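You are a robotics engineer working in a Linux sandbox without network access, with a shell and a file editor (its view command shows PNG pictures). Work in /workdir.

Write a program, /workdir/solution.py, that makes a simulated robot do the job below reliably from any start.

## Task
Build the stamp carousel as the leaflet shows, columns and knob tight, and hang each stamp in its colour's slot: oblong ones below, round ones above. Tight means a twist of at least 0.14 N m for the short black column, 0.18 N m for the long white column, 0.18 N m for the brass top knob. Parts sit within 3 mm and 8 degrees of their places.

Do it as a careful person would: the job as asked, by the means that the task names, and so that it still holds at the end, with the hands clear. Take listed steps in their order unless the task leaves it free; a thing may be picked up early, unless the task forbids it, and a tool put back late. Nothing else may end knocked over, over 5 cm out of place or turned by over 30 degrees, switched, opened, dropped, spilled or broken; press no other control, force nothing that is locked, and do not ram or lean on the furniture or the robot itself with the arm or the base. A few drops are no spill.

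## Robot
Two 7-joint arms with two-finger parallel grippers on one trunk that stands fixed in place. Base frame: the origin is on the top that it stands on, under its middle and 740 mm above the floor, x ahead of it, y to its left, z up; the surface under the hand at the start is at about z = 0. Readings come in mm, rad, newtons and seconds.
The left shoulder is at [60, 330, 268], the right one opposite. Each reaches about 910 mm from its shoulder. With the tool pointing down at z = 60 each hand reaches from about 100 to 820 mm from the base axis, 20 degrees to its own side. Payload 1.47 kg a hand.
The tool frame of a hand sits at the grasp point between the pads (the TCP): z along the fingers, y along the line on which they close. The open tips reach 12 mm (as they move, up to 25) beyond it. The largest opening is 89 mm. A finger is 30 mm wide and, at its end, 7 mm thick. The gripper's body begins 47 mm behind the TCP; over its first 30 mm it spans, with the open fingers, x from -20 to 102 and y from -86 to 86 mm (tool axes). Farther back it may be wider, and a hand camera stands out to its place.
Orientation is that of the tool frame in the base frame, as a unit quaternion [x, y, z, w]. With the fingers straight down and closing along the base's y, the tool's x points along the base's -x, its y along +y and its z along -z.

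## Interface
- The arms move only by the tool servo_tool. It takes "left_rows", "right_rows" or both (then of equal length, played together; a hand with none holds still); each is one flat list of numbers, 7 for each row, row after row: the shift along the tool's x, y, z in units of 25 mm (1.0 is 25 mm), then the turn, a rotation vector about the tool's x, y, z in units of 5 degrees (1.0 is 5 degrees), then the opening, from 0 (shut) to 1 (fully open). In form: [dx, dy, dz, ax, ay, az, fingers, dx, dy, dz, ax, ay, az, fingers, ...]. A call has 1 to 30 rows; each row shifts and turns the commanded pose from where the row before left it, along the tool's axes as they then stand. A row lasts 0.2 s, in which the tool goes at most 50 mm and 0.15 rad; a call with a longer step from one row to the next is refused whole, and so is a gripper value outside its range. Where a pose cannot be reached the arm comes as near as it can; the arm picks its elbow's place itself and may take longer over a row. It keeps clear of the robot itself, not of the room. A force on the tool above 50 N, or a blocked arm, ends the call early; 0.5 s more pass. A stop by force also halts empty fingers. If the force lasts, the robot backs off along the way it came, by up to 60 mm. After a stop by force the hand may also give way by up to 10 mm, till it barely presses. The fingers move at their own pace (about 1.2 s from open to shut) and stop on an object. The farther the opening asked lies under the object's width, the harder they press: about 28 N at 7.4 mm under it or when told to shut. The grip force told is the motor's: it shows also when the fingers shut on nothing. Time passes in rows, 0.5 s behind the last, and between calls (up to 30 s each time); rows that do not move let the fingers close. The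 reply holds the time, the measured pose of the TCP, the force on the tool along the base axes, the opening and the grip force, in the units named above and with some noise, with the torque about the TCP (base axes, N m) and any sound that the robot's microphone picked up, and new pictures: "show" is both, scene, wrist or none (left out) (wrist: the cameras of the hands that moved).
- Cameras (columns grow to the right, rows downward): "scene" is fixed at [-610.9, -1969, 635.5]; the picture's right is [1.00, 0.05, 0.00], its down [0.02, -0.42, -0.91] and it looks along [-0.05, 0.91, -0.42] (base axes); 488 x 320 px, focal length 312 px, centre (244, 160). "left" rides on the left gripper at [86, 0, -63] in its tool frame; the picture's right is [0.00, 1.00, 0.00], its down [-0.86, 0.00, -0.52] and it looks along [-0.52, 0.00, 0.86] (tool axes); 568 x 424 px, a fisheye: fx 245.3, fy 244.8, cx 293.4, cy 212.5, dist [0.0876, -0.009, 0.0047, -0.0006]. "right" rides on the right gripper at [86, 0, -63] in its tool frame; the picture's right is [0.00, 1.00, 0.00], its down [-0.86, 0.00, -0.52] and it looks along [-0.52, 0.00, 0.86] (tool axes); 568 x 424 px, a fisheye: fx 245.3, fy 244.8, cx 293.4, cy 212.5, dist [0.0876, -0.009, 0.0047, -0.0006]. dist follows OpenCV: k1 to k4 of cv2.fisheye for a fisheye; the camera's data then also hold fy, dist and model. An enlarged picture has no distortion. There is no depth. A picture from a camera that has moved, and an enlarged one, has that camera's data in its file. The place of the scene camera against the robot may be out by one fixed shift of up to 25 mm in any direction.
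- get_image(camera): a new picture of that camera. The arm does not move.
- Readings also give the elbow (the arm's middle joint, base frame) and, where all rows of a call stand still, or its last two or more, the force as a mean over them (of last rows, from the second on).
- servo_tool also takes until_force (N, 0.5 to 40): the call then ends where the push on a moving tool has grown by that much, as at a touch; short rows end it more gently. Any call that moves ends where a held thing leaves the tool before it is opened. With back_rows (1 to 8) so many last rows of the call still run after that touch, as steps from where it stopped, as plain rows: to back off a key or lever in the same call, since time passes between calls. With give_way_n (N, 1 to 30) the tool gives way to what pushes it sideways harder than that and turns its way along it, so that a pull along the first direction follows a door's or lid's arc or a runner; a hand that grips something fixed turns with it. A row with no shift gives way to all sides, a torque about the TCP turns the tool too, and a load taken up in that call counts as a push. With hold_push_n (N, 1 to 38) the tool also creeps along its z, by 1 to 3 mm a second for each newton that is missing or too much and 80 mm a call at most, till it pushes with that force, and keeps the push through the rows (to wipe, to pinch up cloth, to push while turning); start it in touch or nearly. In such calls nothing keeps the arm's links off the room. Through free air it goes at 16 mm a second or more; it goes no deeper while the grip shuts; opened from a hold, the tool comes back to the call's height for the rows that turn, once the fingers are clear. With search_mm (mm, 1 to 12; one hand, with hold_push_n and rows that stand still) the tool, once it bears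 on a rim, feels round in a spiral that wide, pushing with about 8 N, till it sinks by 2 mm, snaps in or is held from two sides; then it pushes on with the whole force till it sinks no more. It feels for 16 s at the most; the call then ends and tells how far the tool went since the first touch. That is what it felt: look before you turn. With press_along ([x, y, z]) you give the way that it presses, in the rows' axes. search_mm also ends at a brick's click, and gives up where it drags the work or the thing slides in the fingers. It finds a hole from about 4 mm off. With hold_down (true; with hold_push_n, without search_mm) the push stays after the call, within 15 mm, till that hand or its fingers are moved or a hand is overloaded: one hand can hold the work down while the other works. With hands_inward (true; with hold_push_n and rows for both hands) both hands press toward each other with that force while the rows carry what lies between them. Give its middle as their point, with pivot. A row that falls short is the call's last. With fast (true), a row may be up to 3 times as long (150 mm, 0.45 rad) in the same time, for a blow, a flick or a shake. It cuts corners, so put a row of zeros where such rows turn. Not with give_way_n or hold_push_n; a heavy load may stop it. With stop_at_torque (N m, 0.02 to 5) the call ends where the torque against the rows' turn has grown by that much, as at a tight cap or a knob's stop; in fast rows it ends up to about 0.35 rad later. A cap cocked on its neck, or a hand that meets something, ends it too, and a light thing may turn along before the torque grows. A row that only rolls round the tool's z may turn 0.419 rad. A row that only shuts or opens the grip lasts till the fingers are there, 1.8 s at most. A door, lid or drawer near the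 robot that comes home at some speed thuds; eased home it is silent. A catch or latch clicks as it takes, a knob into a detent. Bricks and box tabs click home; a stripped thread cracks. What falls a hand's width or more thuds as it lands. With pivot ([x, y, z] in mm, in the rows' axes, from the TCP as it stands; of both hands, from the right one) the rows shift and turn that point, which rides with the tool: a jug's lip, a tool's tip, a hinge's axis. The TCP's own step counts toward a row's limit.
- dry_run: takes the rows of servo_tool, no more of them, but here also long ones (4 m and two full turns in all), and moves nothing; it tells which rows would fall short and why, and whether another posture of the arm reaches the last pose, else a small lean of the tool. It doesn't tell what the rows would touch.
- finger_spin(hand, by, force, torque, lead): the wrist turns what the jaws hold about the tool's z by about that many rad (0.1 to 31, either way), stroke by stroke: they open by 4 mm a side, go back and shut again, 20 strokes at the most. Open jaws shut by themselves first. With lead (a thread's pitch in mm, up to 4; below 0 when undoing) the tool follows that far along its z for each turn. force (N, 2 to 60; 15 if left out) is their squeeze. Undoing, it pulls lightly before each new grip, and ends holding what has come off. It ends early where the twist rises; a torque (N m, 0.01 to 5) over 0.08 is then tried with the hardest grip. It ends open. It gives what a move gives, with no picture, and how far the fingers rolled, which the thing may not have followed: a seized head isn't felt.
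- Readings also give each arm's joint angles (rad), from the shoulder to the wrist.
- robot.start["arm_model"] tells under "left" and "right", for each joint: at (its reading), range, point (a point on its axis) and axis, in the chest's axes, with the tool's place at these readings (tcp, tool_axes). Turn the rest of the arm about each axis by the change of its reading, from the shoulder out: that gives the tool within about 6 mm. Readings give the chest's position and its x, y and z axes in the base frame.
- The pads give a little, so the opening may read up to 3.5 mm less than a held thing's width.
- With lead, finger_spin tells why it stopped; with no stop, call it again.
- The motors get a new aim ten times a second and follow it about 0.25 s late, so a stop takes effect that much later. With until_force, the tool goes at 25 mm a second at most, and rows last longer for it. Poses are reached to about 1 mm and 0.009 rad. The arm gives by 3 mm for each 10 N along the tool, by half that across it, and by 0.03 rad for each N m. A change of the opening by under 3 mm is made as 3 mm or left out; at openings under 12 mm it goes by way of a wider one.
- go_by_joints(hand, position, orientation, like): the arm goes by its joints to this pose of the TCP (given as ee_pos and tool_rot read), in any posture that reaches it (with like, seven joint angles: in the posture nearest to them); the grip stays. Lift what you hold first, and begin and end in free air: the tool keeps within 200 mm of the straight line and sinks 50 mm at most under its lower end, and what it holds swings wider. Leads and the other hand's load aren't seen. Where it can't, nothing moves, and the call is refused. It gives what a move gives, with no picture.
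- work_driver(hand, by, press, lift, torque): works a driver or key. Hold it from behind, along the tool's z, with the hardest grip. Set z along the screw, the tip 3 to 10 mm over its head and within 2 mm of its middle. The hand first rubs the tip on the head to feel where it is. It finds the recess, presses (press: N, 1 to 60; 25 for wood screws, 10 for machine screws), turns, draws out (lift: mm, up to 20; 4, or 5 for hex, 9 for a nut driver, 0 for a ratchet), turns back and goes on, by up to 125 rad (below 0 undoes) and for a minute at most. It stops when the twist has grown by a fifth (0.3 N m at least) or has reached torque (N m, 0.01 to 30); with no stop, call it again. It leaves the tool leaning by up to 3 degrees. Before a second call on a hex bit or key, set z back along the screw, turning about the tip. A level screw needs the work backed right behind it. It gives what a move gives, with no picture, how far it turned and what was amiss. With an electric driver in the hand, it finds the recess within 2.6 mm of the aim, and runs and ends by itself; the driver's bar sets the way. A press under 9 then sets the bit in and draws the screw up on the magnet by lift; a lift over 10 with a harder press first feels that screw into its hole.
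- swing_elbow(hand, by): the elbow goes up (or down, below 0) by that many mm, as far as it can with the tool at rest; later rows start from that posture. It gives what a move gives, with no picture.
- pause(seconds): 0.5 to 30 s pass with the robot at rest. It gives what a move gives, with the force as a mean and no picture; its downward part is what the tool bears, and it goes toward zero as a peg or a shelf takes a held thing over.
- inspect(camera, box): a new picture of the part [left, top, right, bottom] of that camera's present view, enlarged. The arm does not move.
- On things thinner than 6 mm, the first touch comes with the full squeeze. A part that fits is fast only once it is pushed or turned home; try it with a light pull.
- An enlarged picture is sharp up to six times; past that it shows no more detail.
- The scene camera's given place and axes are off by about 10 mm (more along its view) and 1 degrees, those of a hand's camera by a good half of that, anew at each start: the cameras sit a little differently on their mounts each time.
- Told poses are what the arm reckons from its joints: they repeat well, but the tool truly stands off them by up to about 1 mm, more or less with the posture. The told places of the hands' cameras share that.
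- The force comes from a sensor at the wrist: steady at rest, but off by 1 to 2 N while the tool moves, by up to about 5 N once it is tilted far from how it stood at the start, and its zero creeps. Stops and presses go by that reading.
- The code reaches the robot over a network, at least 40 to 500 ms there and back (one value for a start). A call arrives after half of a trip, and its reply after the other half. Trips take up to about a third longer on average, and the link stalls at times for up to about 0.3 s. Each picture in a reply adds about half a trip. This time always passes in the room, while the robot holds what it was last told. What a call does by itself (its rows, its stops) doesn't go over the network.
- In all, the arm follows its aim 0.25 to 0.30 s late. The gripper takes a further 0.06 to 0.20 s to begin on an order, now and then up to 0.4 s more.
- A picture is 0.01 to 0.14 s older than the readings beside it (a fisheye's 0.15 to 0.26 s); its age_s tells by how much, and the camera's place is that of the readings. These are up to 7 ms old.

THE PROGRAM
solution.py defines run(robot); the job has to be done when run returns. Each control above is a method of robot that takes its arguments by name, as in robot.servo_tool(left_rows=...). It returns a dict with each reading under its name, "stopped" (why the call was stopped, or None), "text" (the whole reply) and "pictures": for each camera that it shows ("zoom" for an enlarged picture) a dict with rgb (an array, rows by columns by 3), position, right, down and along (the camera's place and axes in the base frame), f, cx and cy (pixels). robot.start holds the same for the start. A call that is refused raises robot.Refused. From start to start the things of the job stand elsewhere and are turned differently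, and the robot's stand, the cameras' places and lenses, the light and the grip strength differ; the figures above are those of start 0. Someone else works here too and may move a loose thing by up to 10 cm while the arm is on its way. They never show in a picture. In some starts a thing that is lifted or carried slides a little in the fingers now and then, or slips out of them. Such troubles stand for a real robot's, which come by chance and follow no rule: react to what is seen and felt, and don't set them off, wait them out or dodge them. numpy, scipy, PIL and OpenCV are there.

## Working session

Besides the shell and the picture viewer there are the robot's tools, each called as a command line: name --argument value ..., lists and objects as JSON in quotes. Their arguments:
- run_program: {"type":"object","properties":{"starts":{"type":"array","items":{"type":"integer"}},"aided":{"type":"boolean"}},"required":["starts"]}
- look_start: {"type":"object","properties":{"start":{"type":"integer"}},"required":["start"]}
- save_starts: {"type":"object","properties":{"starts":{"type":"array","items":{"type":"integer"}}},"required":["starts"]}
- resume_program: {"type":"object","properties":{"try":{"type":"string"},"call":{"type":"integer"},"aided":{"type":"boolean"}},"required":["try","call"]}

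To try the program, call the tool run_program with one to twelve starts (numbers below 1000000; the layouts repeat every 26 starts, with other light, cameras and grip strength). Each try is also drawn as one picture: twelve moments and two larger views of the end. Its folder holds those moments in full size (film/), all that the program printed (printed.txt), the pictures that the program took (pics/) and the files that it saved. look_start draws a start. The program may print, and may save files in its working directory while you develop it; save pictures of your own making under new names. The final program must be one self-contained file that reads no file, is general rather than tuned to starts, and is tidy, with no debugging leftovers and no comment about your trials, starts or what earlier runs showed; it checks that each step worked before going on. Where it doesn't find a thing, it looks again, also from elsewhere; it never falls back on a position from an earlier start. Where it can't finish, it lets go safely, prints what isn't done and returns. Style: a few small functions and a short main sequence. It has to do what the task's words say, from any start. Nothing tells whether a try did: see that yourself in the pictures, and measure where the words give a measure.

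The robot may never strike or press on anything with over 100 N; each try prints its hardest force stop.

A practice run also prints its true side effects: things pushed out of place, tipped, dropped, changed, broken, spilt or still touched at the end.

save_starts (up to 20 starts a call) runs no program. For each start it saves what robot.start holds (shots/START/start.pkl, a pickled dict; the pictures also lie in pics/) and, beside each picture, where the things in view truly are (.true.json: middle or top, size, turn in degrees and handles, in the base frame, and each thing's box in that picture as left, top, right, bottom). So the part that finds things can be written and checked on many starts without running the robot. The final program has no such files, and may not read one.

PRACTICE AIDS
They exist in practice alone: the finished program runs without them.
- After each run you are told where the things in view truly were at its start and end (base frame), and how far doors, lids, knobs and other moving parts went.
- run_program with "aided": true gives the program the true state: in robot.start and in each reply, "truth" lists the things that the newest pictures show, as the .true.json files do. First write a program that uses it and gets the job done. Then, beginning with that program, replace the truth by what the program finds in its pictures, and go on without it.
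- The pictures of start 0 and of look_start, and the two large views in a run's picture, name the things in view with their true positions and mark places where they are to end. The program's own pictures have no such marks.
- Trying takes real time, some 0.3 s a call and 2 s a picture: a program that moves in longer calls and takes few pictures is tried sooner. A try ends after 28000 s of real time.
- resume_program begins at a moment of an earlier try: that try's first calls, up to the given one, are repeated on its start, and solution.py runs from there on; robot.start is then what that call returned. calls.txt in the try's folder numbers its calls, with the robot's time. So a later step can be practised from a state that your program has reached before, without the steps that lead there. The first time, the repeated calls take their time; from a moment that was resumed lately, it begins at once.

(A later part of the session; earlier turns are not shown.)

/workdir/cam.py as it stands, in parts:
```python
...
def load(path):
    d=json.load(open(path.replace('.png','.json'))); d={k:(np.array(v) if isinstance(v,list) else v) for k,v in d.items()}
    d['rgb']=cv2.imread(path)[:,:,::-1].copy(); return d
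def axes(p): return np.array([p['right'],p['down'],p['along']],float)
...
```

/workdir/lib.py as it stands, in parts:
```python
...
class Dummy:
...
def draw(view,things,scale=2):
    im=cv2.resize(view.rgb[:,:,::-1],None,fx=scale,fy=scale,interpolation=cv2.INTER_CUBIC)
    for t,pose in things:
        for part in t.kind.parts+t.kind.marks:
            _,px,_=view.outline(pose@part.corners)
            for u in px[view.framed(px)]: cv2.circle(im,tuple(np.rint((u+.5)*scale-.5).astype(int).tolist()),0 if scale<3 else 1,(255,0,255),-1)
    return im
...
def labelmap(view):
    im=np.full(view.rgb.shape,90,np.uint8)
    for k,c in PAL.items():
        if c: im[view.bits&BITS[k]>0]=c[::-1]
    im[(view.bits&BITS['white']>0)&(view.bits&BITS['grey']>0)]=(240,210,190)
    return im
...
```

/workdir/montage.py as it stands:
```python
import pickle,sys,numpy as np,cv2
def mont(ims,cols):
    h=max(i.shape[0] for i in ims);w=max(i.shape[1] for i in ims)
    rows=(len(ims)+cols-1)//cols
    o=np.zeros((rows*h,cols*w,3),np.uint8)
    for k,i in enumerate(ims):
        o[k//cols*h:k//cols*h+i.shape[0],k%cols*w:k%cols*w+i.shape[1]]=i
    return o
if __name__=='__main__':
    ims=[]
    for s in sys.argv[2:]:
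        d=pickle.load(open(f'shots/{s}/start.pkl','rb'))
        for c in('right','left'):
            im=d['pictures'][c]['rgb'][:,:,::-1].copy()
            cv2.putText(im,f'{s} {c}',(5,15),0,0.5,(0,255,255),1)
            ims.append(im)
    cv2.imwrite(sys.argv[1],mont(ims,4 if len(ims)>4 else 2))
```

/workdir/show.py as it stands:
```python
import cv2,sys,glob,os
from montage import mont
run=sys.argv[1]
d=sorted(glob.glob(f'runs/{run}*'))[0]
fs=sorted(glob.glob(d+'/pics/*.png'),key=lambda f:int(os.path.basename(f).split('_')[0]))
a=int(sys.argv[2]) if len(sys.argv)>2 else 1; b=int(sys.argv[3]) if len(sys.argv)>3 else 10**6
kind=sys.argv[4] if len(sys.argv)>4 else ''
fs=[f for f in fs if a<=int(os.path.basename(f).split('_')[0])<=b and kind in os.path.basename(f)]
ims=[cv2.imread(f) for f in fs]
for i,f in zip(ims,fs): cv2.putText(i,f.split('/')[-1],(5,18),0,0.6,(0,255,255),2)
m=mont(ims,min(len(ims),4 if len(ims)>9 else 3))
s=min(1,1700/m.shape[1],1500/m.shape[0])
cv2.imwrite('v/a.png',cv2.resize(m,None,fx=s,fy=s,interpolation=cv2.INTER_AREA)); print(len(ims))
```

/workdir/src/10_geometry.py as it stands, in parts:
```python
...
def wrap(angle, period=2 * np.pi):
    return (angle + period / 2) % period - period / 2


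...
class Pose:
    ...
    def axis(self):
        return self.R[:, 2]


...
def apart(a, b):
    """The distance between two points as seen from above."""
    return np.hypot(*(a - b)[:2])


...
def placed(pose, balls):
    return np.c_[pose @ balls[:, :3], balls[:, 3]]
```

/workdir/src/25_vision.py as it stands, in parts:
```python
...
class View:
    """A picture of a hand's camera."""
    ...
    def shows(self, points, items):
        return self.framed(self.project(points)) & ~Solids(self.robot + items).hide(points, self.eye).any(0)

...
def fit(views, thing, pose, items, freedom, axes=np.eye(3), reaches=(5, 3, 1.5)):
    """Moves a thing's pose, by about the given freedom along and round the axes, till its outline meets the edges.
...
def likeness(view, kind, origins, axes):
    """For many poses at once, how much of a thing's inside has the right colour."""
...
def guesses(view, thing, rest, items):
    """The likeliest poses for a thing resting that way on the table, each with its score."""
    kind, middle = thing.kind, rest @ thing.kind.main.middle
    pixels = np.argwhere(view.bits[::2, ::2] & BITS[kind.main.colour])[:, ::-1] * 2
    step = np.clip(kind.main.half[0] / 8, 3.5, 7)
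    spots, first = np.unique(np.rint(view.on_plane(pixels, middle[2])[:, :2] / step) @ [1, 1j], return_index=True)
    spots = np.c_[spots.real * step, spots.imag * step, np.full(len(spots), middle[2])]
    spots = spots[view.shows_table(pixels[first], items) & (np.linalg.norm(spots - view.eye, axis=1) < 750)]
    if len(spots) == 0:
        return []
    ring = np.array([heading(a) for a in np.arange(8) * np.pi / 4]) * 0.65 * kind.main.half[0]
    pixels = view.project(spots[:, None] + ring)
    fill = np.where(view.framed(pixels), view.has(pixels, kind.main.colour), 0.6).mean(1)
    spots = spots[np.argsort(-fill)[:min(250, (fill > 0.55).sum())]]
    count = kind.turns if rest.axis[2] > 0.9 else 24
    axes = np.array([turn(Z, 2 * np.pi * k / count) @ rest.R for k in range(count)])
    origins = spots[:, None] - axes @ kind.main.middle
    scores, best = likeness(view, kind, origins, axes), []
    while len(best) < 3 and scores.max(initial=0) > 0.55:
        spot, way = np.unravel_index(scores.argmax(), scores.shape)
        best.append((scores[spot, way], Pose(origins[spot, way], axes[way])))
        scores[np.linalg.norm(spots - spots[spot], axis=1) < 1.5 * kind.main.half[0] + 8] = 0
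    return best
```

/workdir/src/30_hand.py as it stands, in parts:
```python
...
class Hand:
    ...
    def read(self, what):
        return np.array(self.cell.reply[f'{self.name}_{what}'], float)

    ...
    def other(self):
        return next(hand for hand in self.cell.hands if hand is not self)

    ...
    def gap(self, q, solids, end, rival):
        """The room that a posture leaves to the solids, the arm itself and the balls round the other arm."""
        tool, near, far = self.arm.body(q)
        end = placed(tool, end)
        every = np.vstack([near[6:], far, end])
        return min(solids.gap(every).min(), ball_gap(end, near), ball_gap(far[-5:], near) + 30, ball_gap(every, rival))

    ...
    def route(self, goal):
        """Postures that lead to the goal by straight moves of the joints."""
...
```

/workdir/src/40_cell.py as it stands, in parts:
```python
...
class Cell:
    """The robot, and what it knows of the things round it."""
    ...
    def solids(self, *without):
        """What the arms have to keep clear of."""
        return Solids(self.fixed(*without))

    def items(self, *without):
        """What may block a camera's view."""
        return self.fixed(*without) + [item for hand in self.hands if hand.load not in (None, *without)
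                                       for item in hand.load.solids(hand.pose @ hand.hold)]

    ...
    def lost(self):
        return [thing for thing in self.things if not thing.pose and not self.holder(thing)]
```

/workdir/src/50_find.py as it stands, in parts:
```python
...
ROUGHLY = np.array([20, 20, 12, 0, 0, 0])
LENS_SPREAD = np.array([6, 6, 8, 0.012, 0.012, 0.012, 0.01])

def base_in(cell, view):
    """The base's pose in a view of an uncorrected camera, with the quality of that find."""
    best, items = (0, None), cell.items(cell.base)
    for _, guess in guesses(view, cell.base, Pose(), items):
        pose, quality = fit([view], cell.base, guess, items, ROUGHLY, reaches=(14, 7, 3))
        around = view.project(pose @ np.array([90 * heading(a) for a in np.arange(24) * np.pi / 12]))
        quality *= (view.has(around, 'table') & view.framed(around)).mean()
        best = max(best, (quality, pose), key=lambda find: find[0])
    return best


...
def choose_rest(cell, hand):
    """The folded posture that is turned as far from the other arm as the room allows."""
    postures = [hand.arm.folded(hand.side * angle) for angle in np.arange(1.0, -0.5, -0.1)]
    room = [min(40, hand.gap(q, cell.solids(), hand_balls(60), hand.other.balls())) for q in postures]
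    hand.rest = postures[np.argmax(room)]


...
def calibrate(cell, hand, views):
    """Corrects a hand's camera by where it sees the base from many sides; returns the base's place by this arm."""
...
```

```bash
cd /workdir && cut -c1-260 runs/019_start5/log.txt; grep '#' runs/019_start1/log.txt runs/019_start13/log.txt; grep -c . runs/019_start1/log.txt; grep -o 'dq[0-9.]*' runs/019_start1*/log.txt | cut -d: -f2 | tr '\n' ' '; python3 show.py 019_start1 1 200
```

```text
1 1.7 servo_tool L {n: 5,d: [101.5,-37.7,-57.3],o: 89} p[331.3,430.8,359.4] F[-0.2,-0.4,-0.3] T[0.06,-0.01,0.0] w88.8
2 3.9 servo_tool R {n: 6,d: [113.8,-102.5,-82.5],o: 89} p[276.2,-136.7,359.7] F[0.0,0.0,-0.2] T[0.01,0.0,0.0] w88.8
4  get_image L  pic1
6  get_image R  pic2
7 10.5 servo_tool L {n: 11,d: [0.0,0.0,0.0],o: 89,w: [-0.0,-0.0,57.0]} p[331.9,431.1,360.0] F[-0.2,-0.2,0.1] T[0.03,-0.04,0.0] w88.8
9  get_image L  pic3
# base [156.3 169.4   0. ]
# real time 7
runs/019_start1/log.txt:# base [320.9 112.7  -0. ]
runs/019_start1/log.txt:# left 10 [319.  110.7   0. ] [-4.  -4.   0.3] [0.3, -0.39, 0.59] -0.27
runs/019_start1/log.txt:# real time 49
runs/019_start13/log.txt:# base [322.2 -88.6  -0. ]
runs/019_start13/log.txt:# left 8 [318.1 -88.2   0. ] [-0.5 -1.5 -8.1] [0.03, -0.31, -0.16] 0.71
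runs/019_start13/log.txt:# right 10 [318.4 -88.9   0. ] [ 2.6 -7.  -2.9] [0.71, 0.64, -0.62] -0.39
runs/019_start13/log.txt:# real time 52
42
dq0.00 dq0.06 dq0.02 dq0.00 dq0.03 dq0.02 dq0.00 dq0.05 dq0.02 dq0.03 dq0.02 dq0.03 dq0.01 dq0.03 dq0.02 dq0.06 dq0.03 dq0.02 dq0.07 dq0.03 dq0.00 dq0.00 dq0.03 dq0.03 dq0.07 dq0.02 dq0.01 dq0.02 dq0.00 dq0.06 dq0.05 dq0.02 dq0.00 dq0.03 dq0.02 dq0.01 dq0.04 dq0.03 dq0.06 dq0.03 18
```

View /workdir/v/a.png

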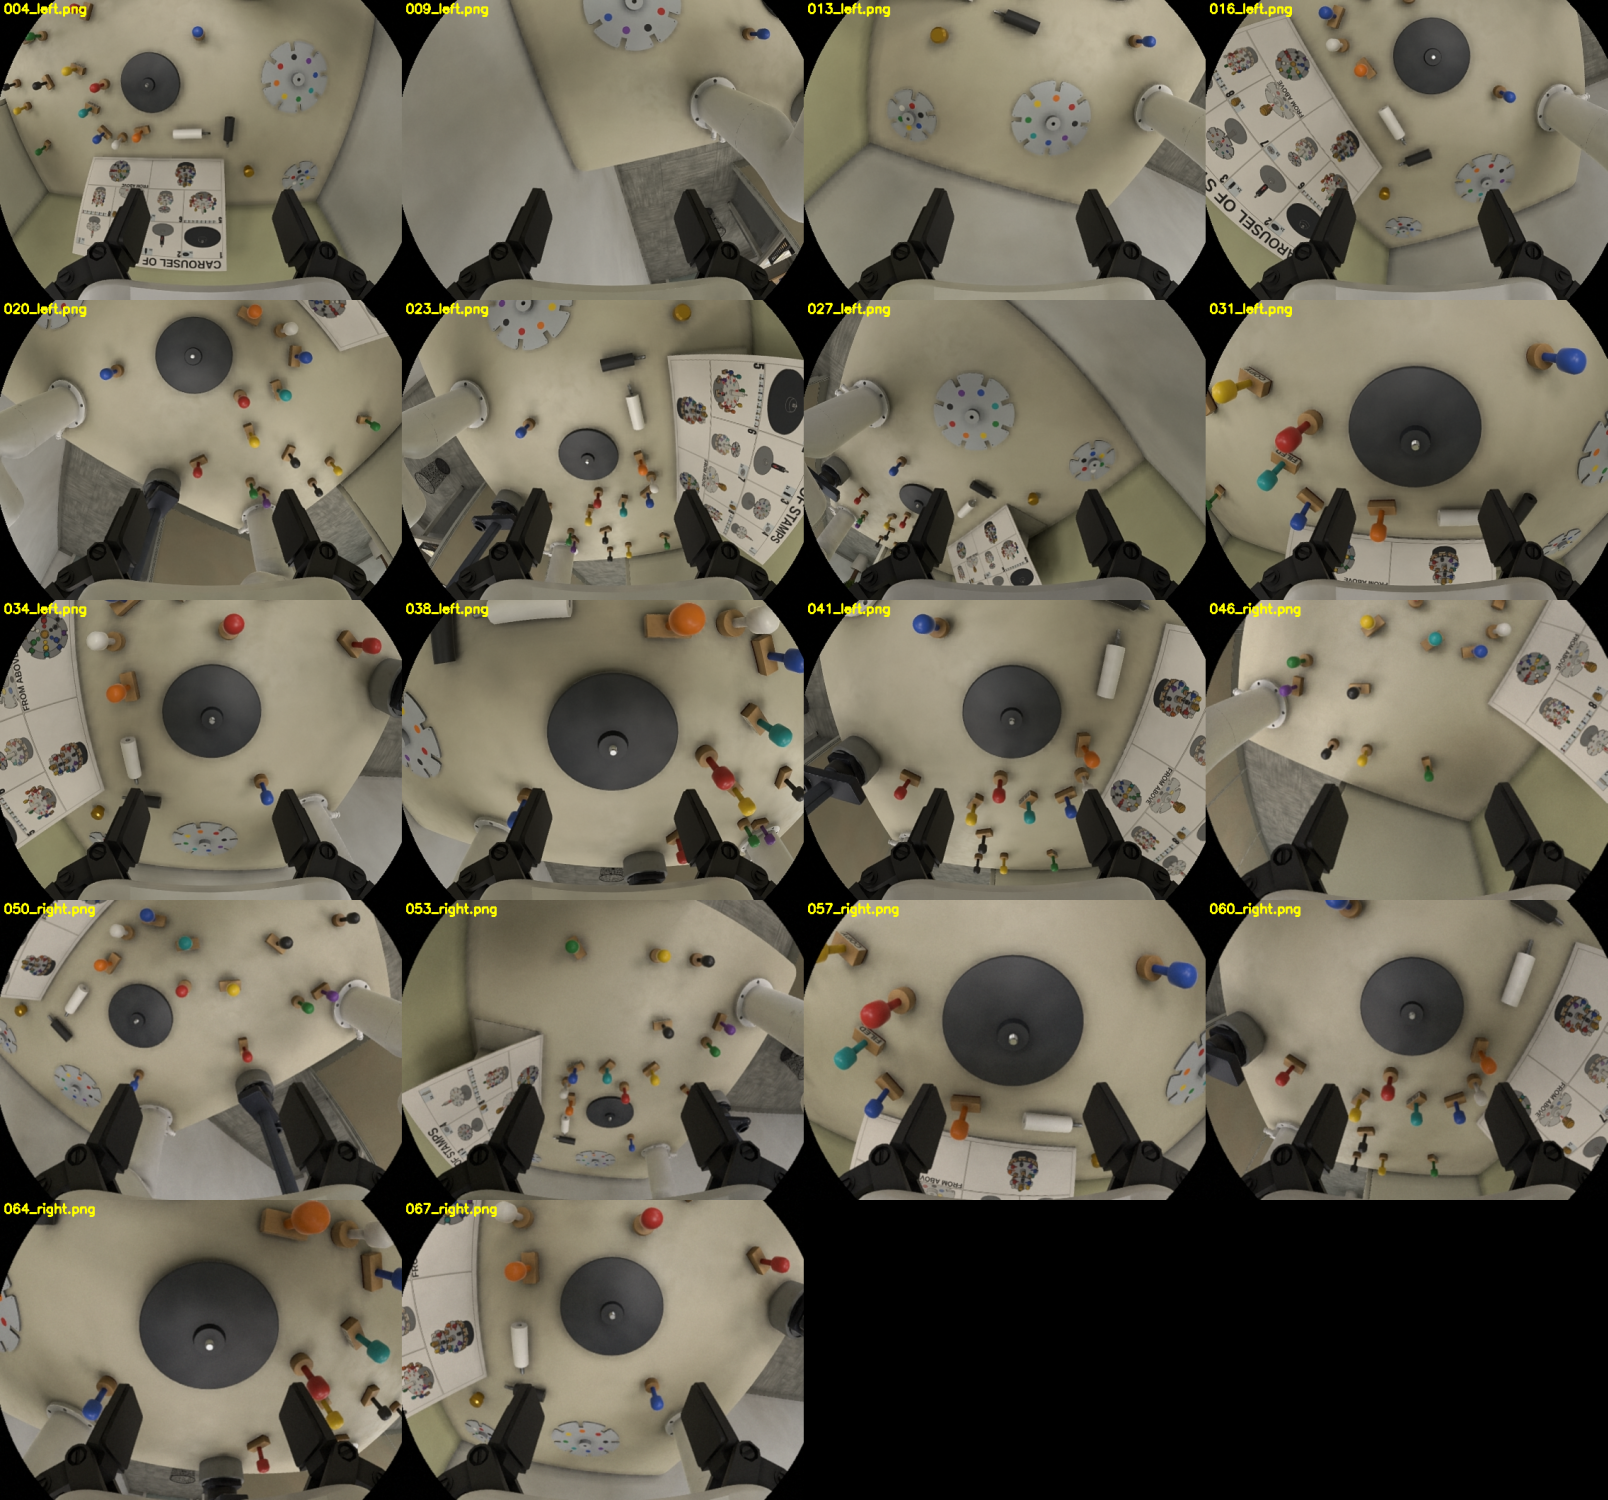

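```bash
cd /workdir && cat >> lib.py <<'EOF'
class Rec:
    def __init__(s,run):
        s.dir=sorted(glob.glob(f'/workdir/runs/{run}'))[-1]; s.rec=pickle.load(open(s.dir+'/rec.pkl','rb'))
        s.files=sorted(glob.glob(s.dir+'/pics/*.png'),key=lambda f:int(os.path.basename(f).split('_')[0]))
        s.start=s.rec[0][2]; s.shots=[]; reply=s.start; k=0; n=0
        for name,args,r in s.rec[1:]:
            if isinstance(r,str): continue
            n+=1
            if 'left_ee_pos' in r: reply=r
            for cam,p in r['pictures'].items():
                s.shots.append((cam,reply,p,s.files[k],n)); k+=1
        s.last=reply
    def cell(s): return Cell(Dummy(s.start))
    def view(s,c,k):
        cam,reply,p,f,n=s.shots[k]; c.reply=reply
        v=View(c.hands[cam=='right'],dict(p,rgb=cv2.imread(f)[:,:,::-1].copy())); v.k=k; return v
EOF
cat > t6.py <<'EOF'
from lib import *
r=Rec('019_start1'); c=r.cell(); c.middle=np.array([320.9,112.7,0]); c.base.pose=Pose(c.middle)
ims=[]
for k in range(len(r.shots)):
    v=r.view(c,k); q,p=base_in(c,v); print(k,v.hand.name,round(q,2),p.p if p else None, v.table_colour)
    if k in(7,12,14,15): ims+=[draw(v,[(c.base,p)],2)[:600,200:1000],cv2.resize(labelmap(v),None,fx=2,fy=2,interpolation=0)[:600,200:1000]]
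cv2.imwrite('v/a.png',cv2.resize(mont(ims,4),None,fx=.55,fy=.55,interpolation=cv2.INTER_AREA))
r=Rec('019_start5'); c=r.cell(); c.middle=np.array([156.3,169.4,0]); c.base.pose=Pose(c.middle); c.reply=r.last
for h in c.hands: choose_rest(c,h)
try: c.hands[1].route(c.hands[1].rest)
except Trouble: pass
EOF
python3 t6.py
```

```text
0 left 0 None [134. 121.  95.]
1 left 0.65 [231.6 657.6 -30.6] [138. 131. 106.]
2 left 0.19 [207.9 208.9  -5.5] [151. 143. 119.]
3 left 0 None [131. 123.  99.]
4 left 0 None [143. 136. 111.]
5 left 0 None [143. 134. 108.]
6 left 0.9 [312.6 644.7   1. ] [137. 130. 106.]
7 left 0.07 [523.4  15.3   4. ] [153. 145. 119.]
8 left 0.16 [332.4 196.8 -14.8] [150. 143. 116.]
9 left 0.09 [210.1 458.2 -11.1] [129. 122. 100.]
10 left 0.07 [344.1  50.2   7.1] [154. 146. 122.]
11 right 0.05 [ 395.4 -168.8   -6.9] [146. 139. 113.]
12 right 0.06 [230.4 -50.6  -9.7] [134. 126. 102.]
13 right 0.05 [ 403.9 -157.1   -8. ] [139.  131.5 107. ]
14 right 0 None [140. 132. 109.]Traceback (most recent call last):
  File "/workdir/t6.py", line 6, in <module>
    if k in(7,12,14,15): ims+=[draw(v,[(c.base,p)],2)[:600,200:1000],cv2.resize(labelmap(v),None,fx=2,fy=2,interpolation=0)[:600,200:1000]]
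                               ~~~~^^^^^^^^^^^^^^^^^^
  File "/workdir/lib.py", line 13, in draw
    _,px,_=view.outline(pose@part.corners)
                        ~~~~^~~~~~~~~~~~~
ValueError: matmul: Input operand 0 does not have enough dimensions (has 0, gufunc core with signature (n?,k),(k,m?)->(n?,m?) requires 1)
```

View /workdir/v/a.png

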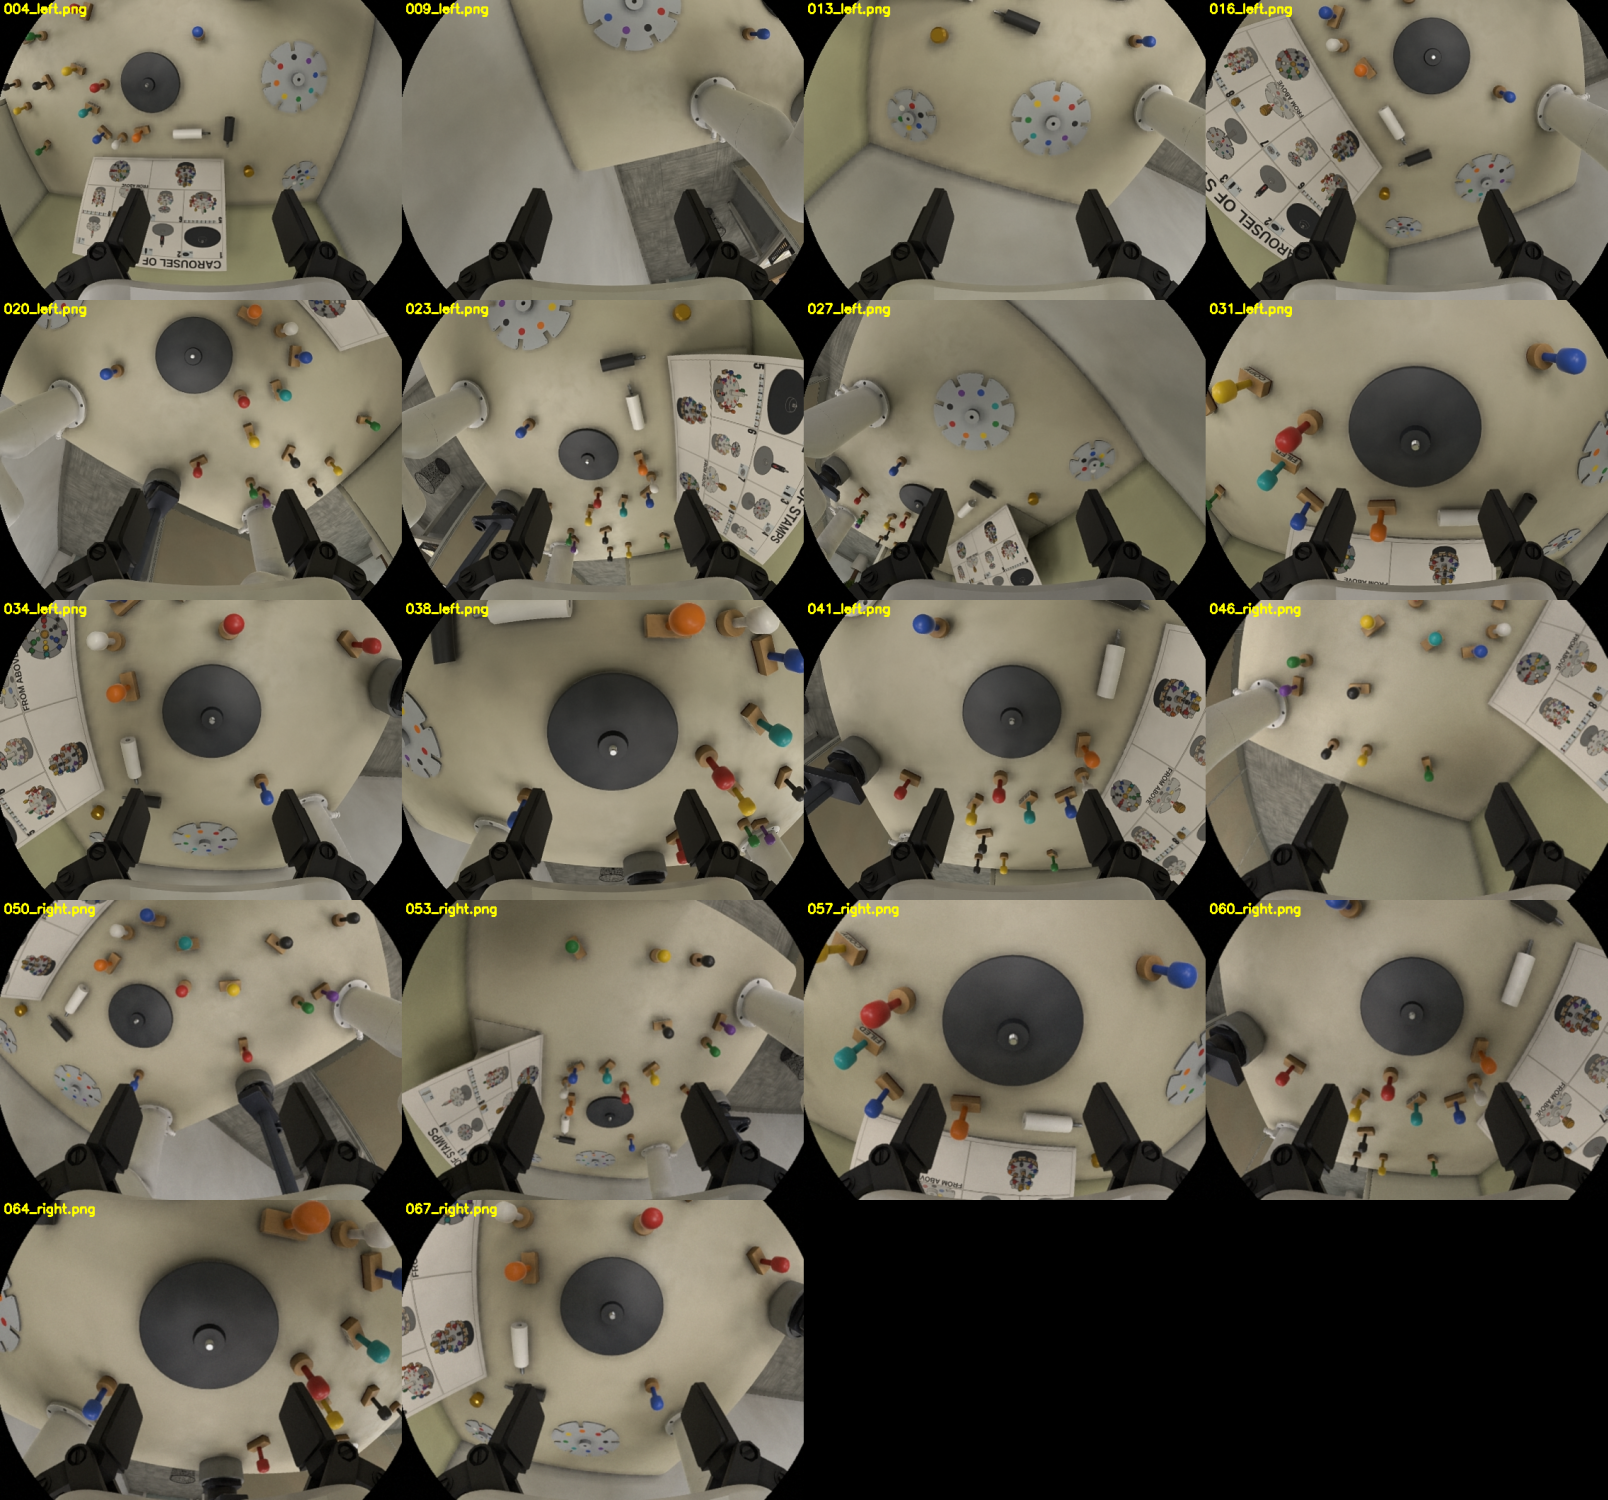

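```bash
cd /workdir && ls runs/019_start1/pics | head -8 | tr '\n' ' '; sed -i "s#s.files=sorted(glob.glob(s.dir+'/pics/\*.png'),#s.files=sorted([f for f in glob.glob(s.dir+'/pics/*.png') if '/000_' not in f],#" lib.py && python3 t6.py
```

```text
000_left.json 000_left.png 000_right.json 000_right.png 000_scene.json 000_scene.png 004_left.json 004_left.png 0 left 0.82 [319.2 113.4   0.9] [135. 128. 103.]
1 left 0 None [143. 135. 111.]
2 left 0 None [144. 136. 110.]
3 left 0.93 [316.5 114.3   1.5] [140. 133. 108.]
4 left 0.75 [318.4 106.7  -2. ] [158. 150. 125.]
5 left 0.9 [320.  110.8   1.5] [149. 141. 115.]
6 left 0.09 [407.5 155.7  -3.2] [130. 123. 101.]
7 left 0.26 [326.  106.5  -4.7] [149. 141. 116.]
8 left 0.86 [316.4 113.1   0.2] [145. 138. 113.]
9 left 0.41 [317.2 112.    1.6] [138. 130. 105.]
10 left 0.89 [322.  108.8   0.9] [140. 133. 109.]
11 right 0 None [148. 139. 115.]
12 right 0.62 [324.2 113.5   3.7] [157. 148. 126.]
13 right 0.3 [310.7 105.6   5. ] [144. 136. 114.]
14 right 0.15 [336.4 106.9 -11.5] [156. 147. 123.]
15 right 0.12 [330.1 106.9  -8.5] [141. 133. 111.]
16 right 0.13 [319.7  93.1  -6.7] [144. 136. 113.]
17 right 0.29 [318.5 119.3 -11.5] [151. 143. 119.]
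ROUTE FAIL
  right
  {'q': [0.66, -0.63, 0.04, 2.22, 0.03, 1.55, -2.44], 'p': [276.0, -136.0, 360.0], 'solid': 4, 'which': (5, 0), 'self1': 194, 'self2': 298, 'rival': 349}
  {'q': [0.1, -0.75, 0.0, 2.3, 0.0, 1.59, 0.0], 'p': [315.0, -304.0, 356.0], 'solid': 8, 'which': (5, 0), 'self1': 198, 'self2': 287, 'rival': 422}
```

```bash
cd /workdir && sed -i 's/every = np.vstack(\[near\[6:\], far, end\])/every = np.vstack([near[8:], far, end])/' src/30_hand.py && sed -i 's/near\[6:\]/near[8:]/' lib.py && cat > t6.py <<'EOF'
from lib import *
ims=[]
def one(r,c,k):
    v=r.view(c,k); gs=guesses(v,c.base,Pose(),c.items(c.base)); print(k,[(round(s,2),g.p[:2]) for s,g in gs])
    q,p=base_in(c,v); print('  ',round(q,2),p.p if p else None)
    ims.extend([draw(v,[(c.base,p)] if p else [],2)[:600,100:1000],cv2.resize(labelmap(v),None,fx=2,fy=2,interpolation=0)[:600,100:1000]])
r=Rec('019_start1'); c=r.cell(); c.middle=np.array([320.9,112.7,0]); c.base.pose=Pose(c.middle)
for k in (7,14,15): one(r,c,k)
r=Rec('019_start5'); c=r.cell()
for k in range(3): one(r,c,k)
cv2.imwrite('v/a.png',cv2.resize(mont(ims,4),None,fx=.45,fy=.45,interpolation=cv2.INTER_AREA))
EOF
python3 t6.py
```

```text
7 [(np.float64(1.0), array([329.,  98.]))]
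   0.26 [326.  106.5  -4.7]
14 [(np.float64(1.0), array([336., 105.])), (np.float64(0.81), array([553., 539.])), (np.float64(0.69), array([455., 392.]))]
   0.15 [336.4 106.9 -11.5]
15 [(np.float64(1.0), array([336., 105.])), (np.float64(0.8), array([ -77., -112.]))]
   0.12 [330.1 106.9  -8.5]
0 [(np.float64(0.99), array([175., 154.]))]
   0.26 [165.3 150.7  -2.2]
1 [(np.float64(1.0), array([182., 168.]))]
   0.39 [173.  167.3  -0.8]
2 [(np.float64(1.0), array([168., 154.])), (np.float64(0.83), array([238., -49.])), (np.float64(0.65), array([595., 126.]))]
   0.86 [156.3 169.4   7.4]
```

View /workdir/v/a.png

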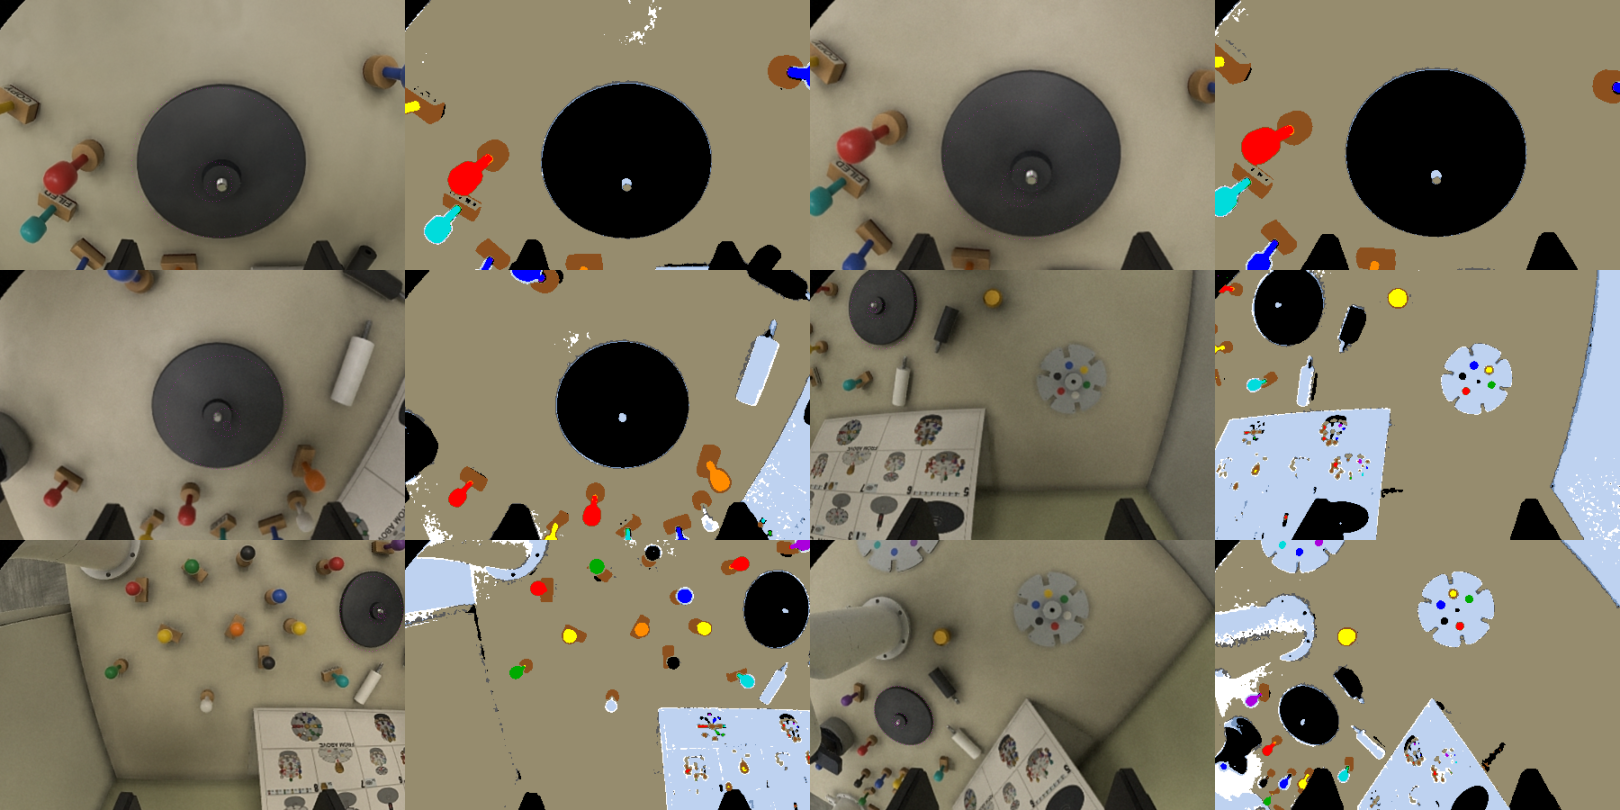

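```bash
cd /workdir && python3 - <<'EOF'
s=open('src/25_vision.py').read()
old=s[s.index("        best.append((scores[spot, way]"):s.index("    return best\n")]
new='''        near = np.linalg.norm(spots - spots[spot], axis=1) < 1.5 * kind.main.half[0] + 8
        middle = np.average(origins[near, way], 0, np.exp(40 * scores[near, way]))
        best.append((scores[spot, way], Pose(middle, axes[way])))
        scores[near] = 0
'''
s=s.replace(old,new); open('src/25_vision.py','w').write(s)
s=open('lib.py').read()
s=s.replace("0 if scale<3 else 1,(255,0,255),-1)","1,(255,0,255),-1)"); open('lib.py','w').write(s)
EOF
sed -i 's/reaches=(14, 7, 3))/reaches=(14, 10, 6, 3))/' src/50_find.py
cat > t6.py <<'EOF'
from lib import *
for run,mid in(('019_start1',(320.9,112.7)),('019_start13',(322,-88))):
    r=Rec(run); c=r.cell(); c.middle=np.array([*mid,0]); c.base.pose=Pose(c.middle)
    vs=[r.view(c,k) for k in range(len(r.shots))]
    print([round(float(base_in(c,v)[0]),2) for v in vs])
    for h in c.hands:
        t0=time.time(); p=calibrate(c,h,[v for v in vs if v.hand is h]); print(h.name,p.p,h.lens[:3],np.degrees(h.lens[3:6]).round(2).tolist(),round(h.lens[6]*100,2),'%.1fs'%(time.time()-t0))
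        for v in vs:
            if v.hand is h and v.shows(p.p[None]+5*Z,c.items(c.base))[0]:
                p2,q=fit([v],c.base,p,c.items(c.base),ROUGHLY); print('   ',v.k,round(q,2),p2.p-p.p,end='')
        print()
EOF
python3 t6.py
```

```text
[0.91, 0.0, 0.0, 0.92, 0.93, 0.9, 0.07, 0.89, 0.9, 0.78, 0.89, 0.0, 0.89, 0.78, 0.86, 0.9, 0.76, 0.85]
left [319.1 110.7   0. ] [-4.2 -4.3 -0.5] [0.35, -0.43, 0.62] -0.01 0.7s
    0 0.91 [-0.1  0.2  0.1]    3 0.92 [-0.1 -0.  -0.2]    4 0.93 [-0.5 -0.2 -0.5]    5 0.89 [0.6 1.7 1.9]    7 0.89 [ 0.2  0.  -0. ]    8 0.9 [ 0.  -0.2 -0.6]    9 0.8 [0.2 0.1 0.4]    10 0.89 [-0.1  0.3  0.1]
right [317.3 111.4   0. ] [-2.5  1.2 14.1] [-0.08, -0.32, -0.33] -0.34 0.6s
    12 0.9 [-0.3 -0.6  0.3]    13 0.8 [ 1.5 -4.7  4.6]    14 0.88 [ 0.1  0.1 -0.1]    15 0.89 [-0.2  0.1  0.1]    16 0.81 [ 0.1 -0.   0.3]    17 0.89 [ 0.1 -0.  -0.5]
[0.89, 0.0, 0.1, 0.9, 0.83, 0.87, 0.9, 0.83, 0.89, 0.0, 0.0, 0.85, 0.92, 0.89, 0.12, 0.89, 0.9, 0.75, 0.9]
left [318. -88.   0.] [ 0.1 -1.6 -6.4] [0.01, -0.18, -0.16] 0.15 0.6s
    0 0.89 [-0.2  1.   0.9]    3 0.9 [0.1 0.6 0.8]    4 0.87 [0.7 4.7 3.5]    5 0.88 [-0.   0.1  0.5]    6 0.9 [ 0.1 -0.1 -0.5]    7 0.83 [-0.2  0.  -0.2]    8 0.9 [ 0.1 -0.   0.1]
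right [318.4 -88.9   0. ] [ 2.5 -7.  -2.9] [0.71, 0.64, -0.62] -0.38 0.7s
    11 0.92 [ 0.1 -0.2 -0.3]    12 0.93 [ 0.3 -0.1  0.2]    13 0.89 [ 1.3 -2.3  2.1]    15 0.89 [-0.2  0.2 -0. ]    16 0.9 [ 0.  -0.1  0.4]    17 0.8 [-0.1  0.2 -0.1]    18 0.9 [-0.  -0.  -0.1]
```

```bash
cd /workdir && cat >> src/50_find.py <<'EOF'
def showing(views, thing, pose, items):
    """The views that show a thing in that pose, the nearest first."""
    probes = pose @ thing.kind.main.probes
    views = [view for view in views if view.shows(probes, items).mean() > 0.6]
    return sorted(views, key=lambda view: np.linalg.norm(view.eye - pose.p))


def settle(views, thing, guess, items):
    """Refines a guess at a thing on the table; returns how well the views bear it out, and the pose."""
    views = showing(views, thing, guess, items)[:4]
    if not views:
        return 0, guess
    pose, quality = fit(views, thing, guess, items, ON_TABLE)
    return quality * np.mean([likeness(view, thing.kind, pose.p, pose.R) for view in views]), pose


def candidates(views, thing, items):
    """The likeliest poses of a thing on the table, each with its rating."""
    seeds = []
    for rest in thing.kind.rests:
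        fresh = [guess for view in views for _, guess in guesses(view, thing, rest, items)]
        scores = [np.mean([likeness(view, thing.kind, pose.p, pose.R) for view in showing(views, thing, pose, [])[:4]] or 0)
                  for pose in fresh]
        seeds += zip(scores, fresh)
    chosen = []
    for score, pose in sorted(seeds, key=lambda seed: -seed[0]):
        alike = [other for other in chosen if apart(other.p, pose.p) < 12 and other.axis @ pose.axis > 0.9]
        if score > 0.5 and len(chosen) < 5 and not alike:
            chosen.append(pose)
    return [settle(views, thing, pose, items) for pose in chosen]


def search(cell, views):
    """Looks for the lost things in the views, giving each place to the thing that suits it best."""
    items = cell.items()
    finds = [(rating, thing, pose) for thing in cell.lost() for rating, pose in candidates(views, thing, items)]
    for rating, thing, pose in sorted(finds, key=lambda find: -find[0]):
        if rating > 0.3 and not thing.pose and cell.solids().gap(placed(pose, thing.kind.balls)).min() > -6:
            thing.pose = pose
    return finds


EOF
sed -i 's/^LENS_SPREAD/ON_TABLE = np.array([6, 6, 0, 0, 0, 0.3])\nLENS_SPREAD/' src/50_find.py
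cat >> lib.py <<'EOF'
def truth(n):
    out={}
    for h in('left','right'):
        for t in json.load(open(f'/workdir/shots/{n%26}/pics/000_{h}.true.json'))['things']: out[t['name'].replace('slotted ','')]=t
    return out
def report(c,n,finds=None):
    T=truth(n); o=[]
    for t in c.things[1:]:
        s=f'{t.name:20s}'
        if t.pose is None: s+=' LOST'
        else:
            s+=f' {t.pose.p.round()} ax{t.pose.axis.round(1)}'
            if t.name in T:
                tr=T[t.name]; s+=f" err{(t.pose.p[:2]-tr['centre'][:2])}"
                if 'oblong' in t.name: s+=' dyaw %.0f lab %.1f'%(np.degrees(wrap(t.pose.yaw-np.radians(tr['yaw']-90))),t.label)
                if 'disc' in t.name: s+=' dyaw %.1f'%np.degrees(wrap(t.pose.yaw-np.radians(tr['yaw'])))
        if finds: s+=' | '+' '.join('%.2f%s'%(r,'*' if p is t.pose else '' if p.axis[2]>.9 else 'L') for r,th,p in sorted(finds,key=lambda f:-f[0]) if th is t)
        o.append(s)
    return '\n'.join(o)
EOF
cat > t7.py <<'EOF'
from lib import *
for run,n,mid in(('019_start1',1,(320.9,112.7)),('019_start13',13,(322,-88))):
    r=Rec(run); c=r.cell(); c.middle=np.array([*mid,0]); c.base.pose=Pose(c.middle)
    vs=[r.view(c,k) for k in range(len(r.shots))]
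    ps=[calibrate(c,h,[v for v in vs if v.hand is h]) for h in c.hands]
    c.base.pose=ps[0]; c.hands[1].bias=ps[1].p-ps[0].p
    t0=time.time(); f=search(c,vs); print('%.1fs'%(time.time()-t0)); print(report(c,n,f))
EOF
python3 t7.py
```

```text
32.3s
short black column   [405. 309.  13.] ax[ 1. -0.  0.] | 0.61* 0.55L 0.25L 0.18L 0.11
large disc           [297. 470.   0.] ax[0. 0. 1.] err[ 2.2 -2.8] dyaw 0.3 | 0.52* 0.11 0.09 0.07 0.06
long white column    LOST | 0.20 0.19L 0.18 0.17L 0.13L
red oblong stamp     [126. -36.   0.] ax[0. 0. 1.] err[ 2.6 -0.4] dyaw -177 lab 0.0 | 0.51* 0.26 0.22L 0.15L 0.13L
orange oblong stamp  [443.  75.   0.] ax[0. 0. 1.] err[1.2 0.2] dyaw 6 lab 0.0 | 0.48* 0.21L 0.16L 0.13L 0.12L
yellow oblong stamp  [262. -86.   0.] ax[0. 0. 1.] err[ 1.6 -0.7] dyaw -1 lab 0.0 | 0.51* 0.39 0.18L 0.12L 0.11L
green oblong stamp   [ 492. -315.   -0.] ax[0. 0. 1.] err[0.8 0.1] dyaw 178 lab 0.0 | 0.66* 0.27 0.24L 0.22 0.17L
teal oblong stamp    LOST | 0.28 0.10L
blue oblong stamp    [445. -43.   0.] ax[0. 0. 1.] err[-2.1  0.7] dyaw 5 lab 0.0 | 0.52* 0.25 0.22L 0.15 0.12L
purple oblong stamp  [ 145. -253.   -0.] ax[0. 0. 1.] err[ 2.  -0.4] dyaw -5 lab 0.0 | 0.70* 0.22L
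black oblong stamp   [ 282. -207.    0.] ax[0. 0. 1.] err[ 1.7 -1. ] dyaw -177 lab 0.0 | 0.57* 0.33 0.23L 0.20L 0.18L
small disc           [610. 572.   0.] ax[0. 0. 1.] err[-2.7 -3.2] dyaw 0.3 | 0.50* 0.11 0.10 0.08 0.02
brass knob           [573. 379.   0.] ax[0. 0. 1.] | 0.54* 0.39L 0.34L 0.31L 0.27L
red round stamp      [310. -10.   0.] ax[0. 0. 1.] err[0.2 0.6] | 0.49* 0.46 0.24L 0.17L 0.16L
white round stamp    [462.  10.   0.] ax[0. 0. 1.] err[-1.9 -0.7] | 0.57* 0.19L 0.15 0.10L 0.07
green round stamp    [ 152. -194.    0.] ax[0. 0. 1.] err[ 2.7 -0.7] | 0.76* 0.50 0.27L 0.18L
yellow round stamp   [ 342. -339.    0.] ax[0. 0. 1.] err[ 1.3 -0.3] | 0.76* 0.38 0.20L 0.12L 0.07L
blue round stamp     [210. 227.   0.] ax[0. 0. 1.] err[ 2.2 -5. ] | 0.52* 0.44 0.19L 0.18L 0.13L
black round stamp    [ 262. -360.   -0.] ax[0. 0. 1.] err[1.5 0.1] | 0.66* 0.42 0.23L 0.21L 0.14L
29.8s
short black column   [ 144. -217.   13.] ax[0.5 0.9 0. ] | 0.56* 0.54L 0.37 0.31L 0.00L
large disc           [234. 204.   0.] ax[0. 0. 1.] err[ 4.3 -4.7] dyaw -3.2 | 0.34* 0.09 0.03 0.03 0.00
long white column    LOST | 0.28L 0.24L 0.17L 0.10L 0.05L
red oblong stamp     [ 168. -450.    0.] ax[0. 0. 1.] err[ 0.8 -0.4] dyaw -3 lab 0.0 | 0.56* 0.40 0.23L 0.18L 0.16L
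orange oblong stamp  [452.   1.   0.] ax[0. 0. 1.] err[-0.7 -1. ] dyaw -0 lab 0.0 | 0.54* 0.17L 0.15L 0.12L
yellow oblong stamp  [ 419. -238.    0.] ax[0. 0. 1.] err[-2.5  1.8] dyaw -174 lab 0.0 | 0.55* 0.35 0.17L 0.08L 0.07L
green oblong stamp   [ 232. -610.    0.] ax[0. 0. 1.] err[ 0.4 -0.5] dyaw -1 lab 0.0 | 0.56* 0.32
teal oblong stamp    [ 273. -399.    0.] ax[0. 0. 1.] err[ 0.5 -0.7] dyaw -1 lab 0.0 | 0.59*
blue oblong stamp    [ 454. -385.    0.] ax[0. 0. 1.] err[-0.3  0.5] dyaw 1 lab 0.0 | 0.62* 0.31
purple oblong stamp  [ 224. -204.    0.] ax[0. 0. 1.] err[-0.1  0.6] dyaw 5 lab 0.0 | 0.49* 0.18L 0.15L 0.14L 0.11L
black oblong stamp   [ 556. -439.    0.] ax[0. 0. 1.] err[-0.8  0.2] dyaw 1 lab 0.0 | 0.60* 0.25 0.24 0.17L 0.00L
small disc           [583. 270.   0.] ax[0. 0. 1.] err[-2.1 -0.3] dyaw 0.3 | 0.48* 0.15 0.09 0.07 0.04
brass knob           [198. -38.   0.] ax[0. 0. 1.] | 0.50* 0.36L 0.27L 0.25L 0.23L
red round stamp      [ 484. -186.    0.] ax[0. 0. 1.] err[-3.9  0.7] | 0.74* 0.46 0.32L 0.15L 0.13L
white round stamp    LOST | 0.21L 0.09L 0.08L 0.08L 0.02L
green round stamp    [ 101. -488.    0.] ax[0. 0. 1.] err[ 0.9 -0.6] | 0.65* 0.37 0.14L
yellow round stamp   [ 454. -298.    0.] ax[0. 0. 1.] err[-0.4 -0.4] | 0.66* 0.38 0.22L 0.17L 0.08L
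blue round stamp     [ 246. -481.    0.] ax[0. 0. 1.] err[-0.2 -0.9] | 0.64* 0.38
black round stamp    [ 248. -277.    0.] ax[0. 0. 1.] err[0.1 1.7] | 0.47 0.39* 0.22L 0.17L 0.15L
```

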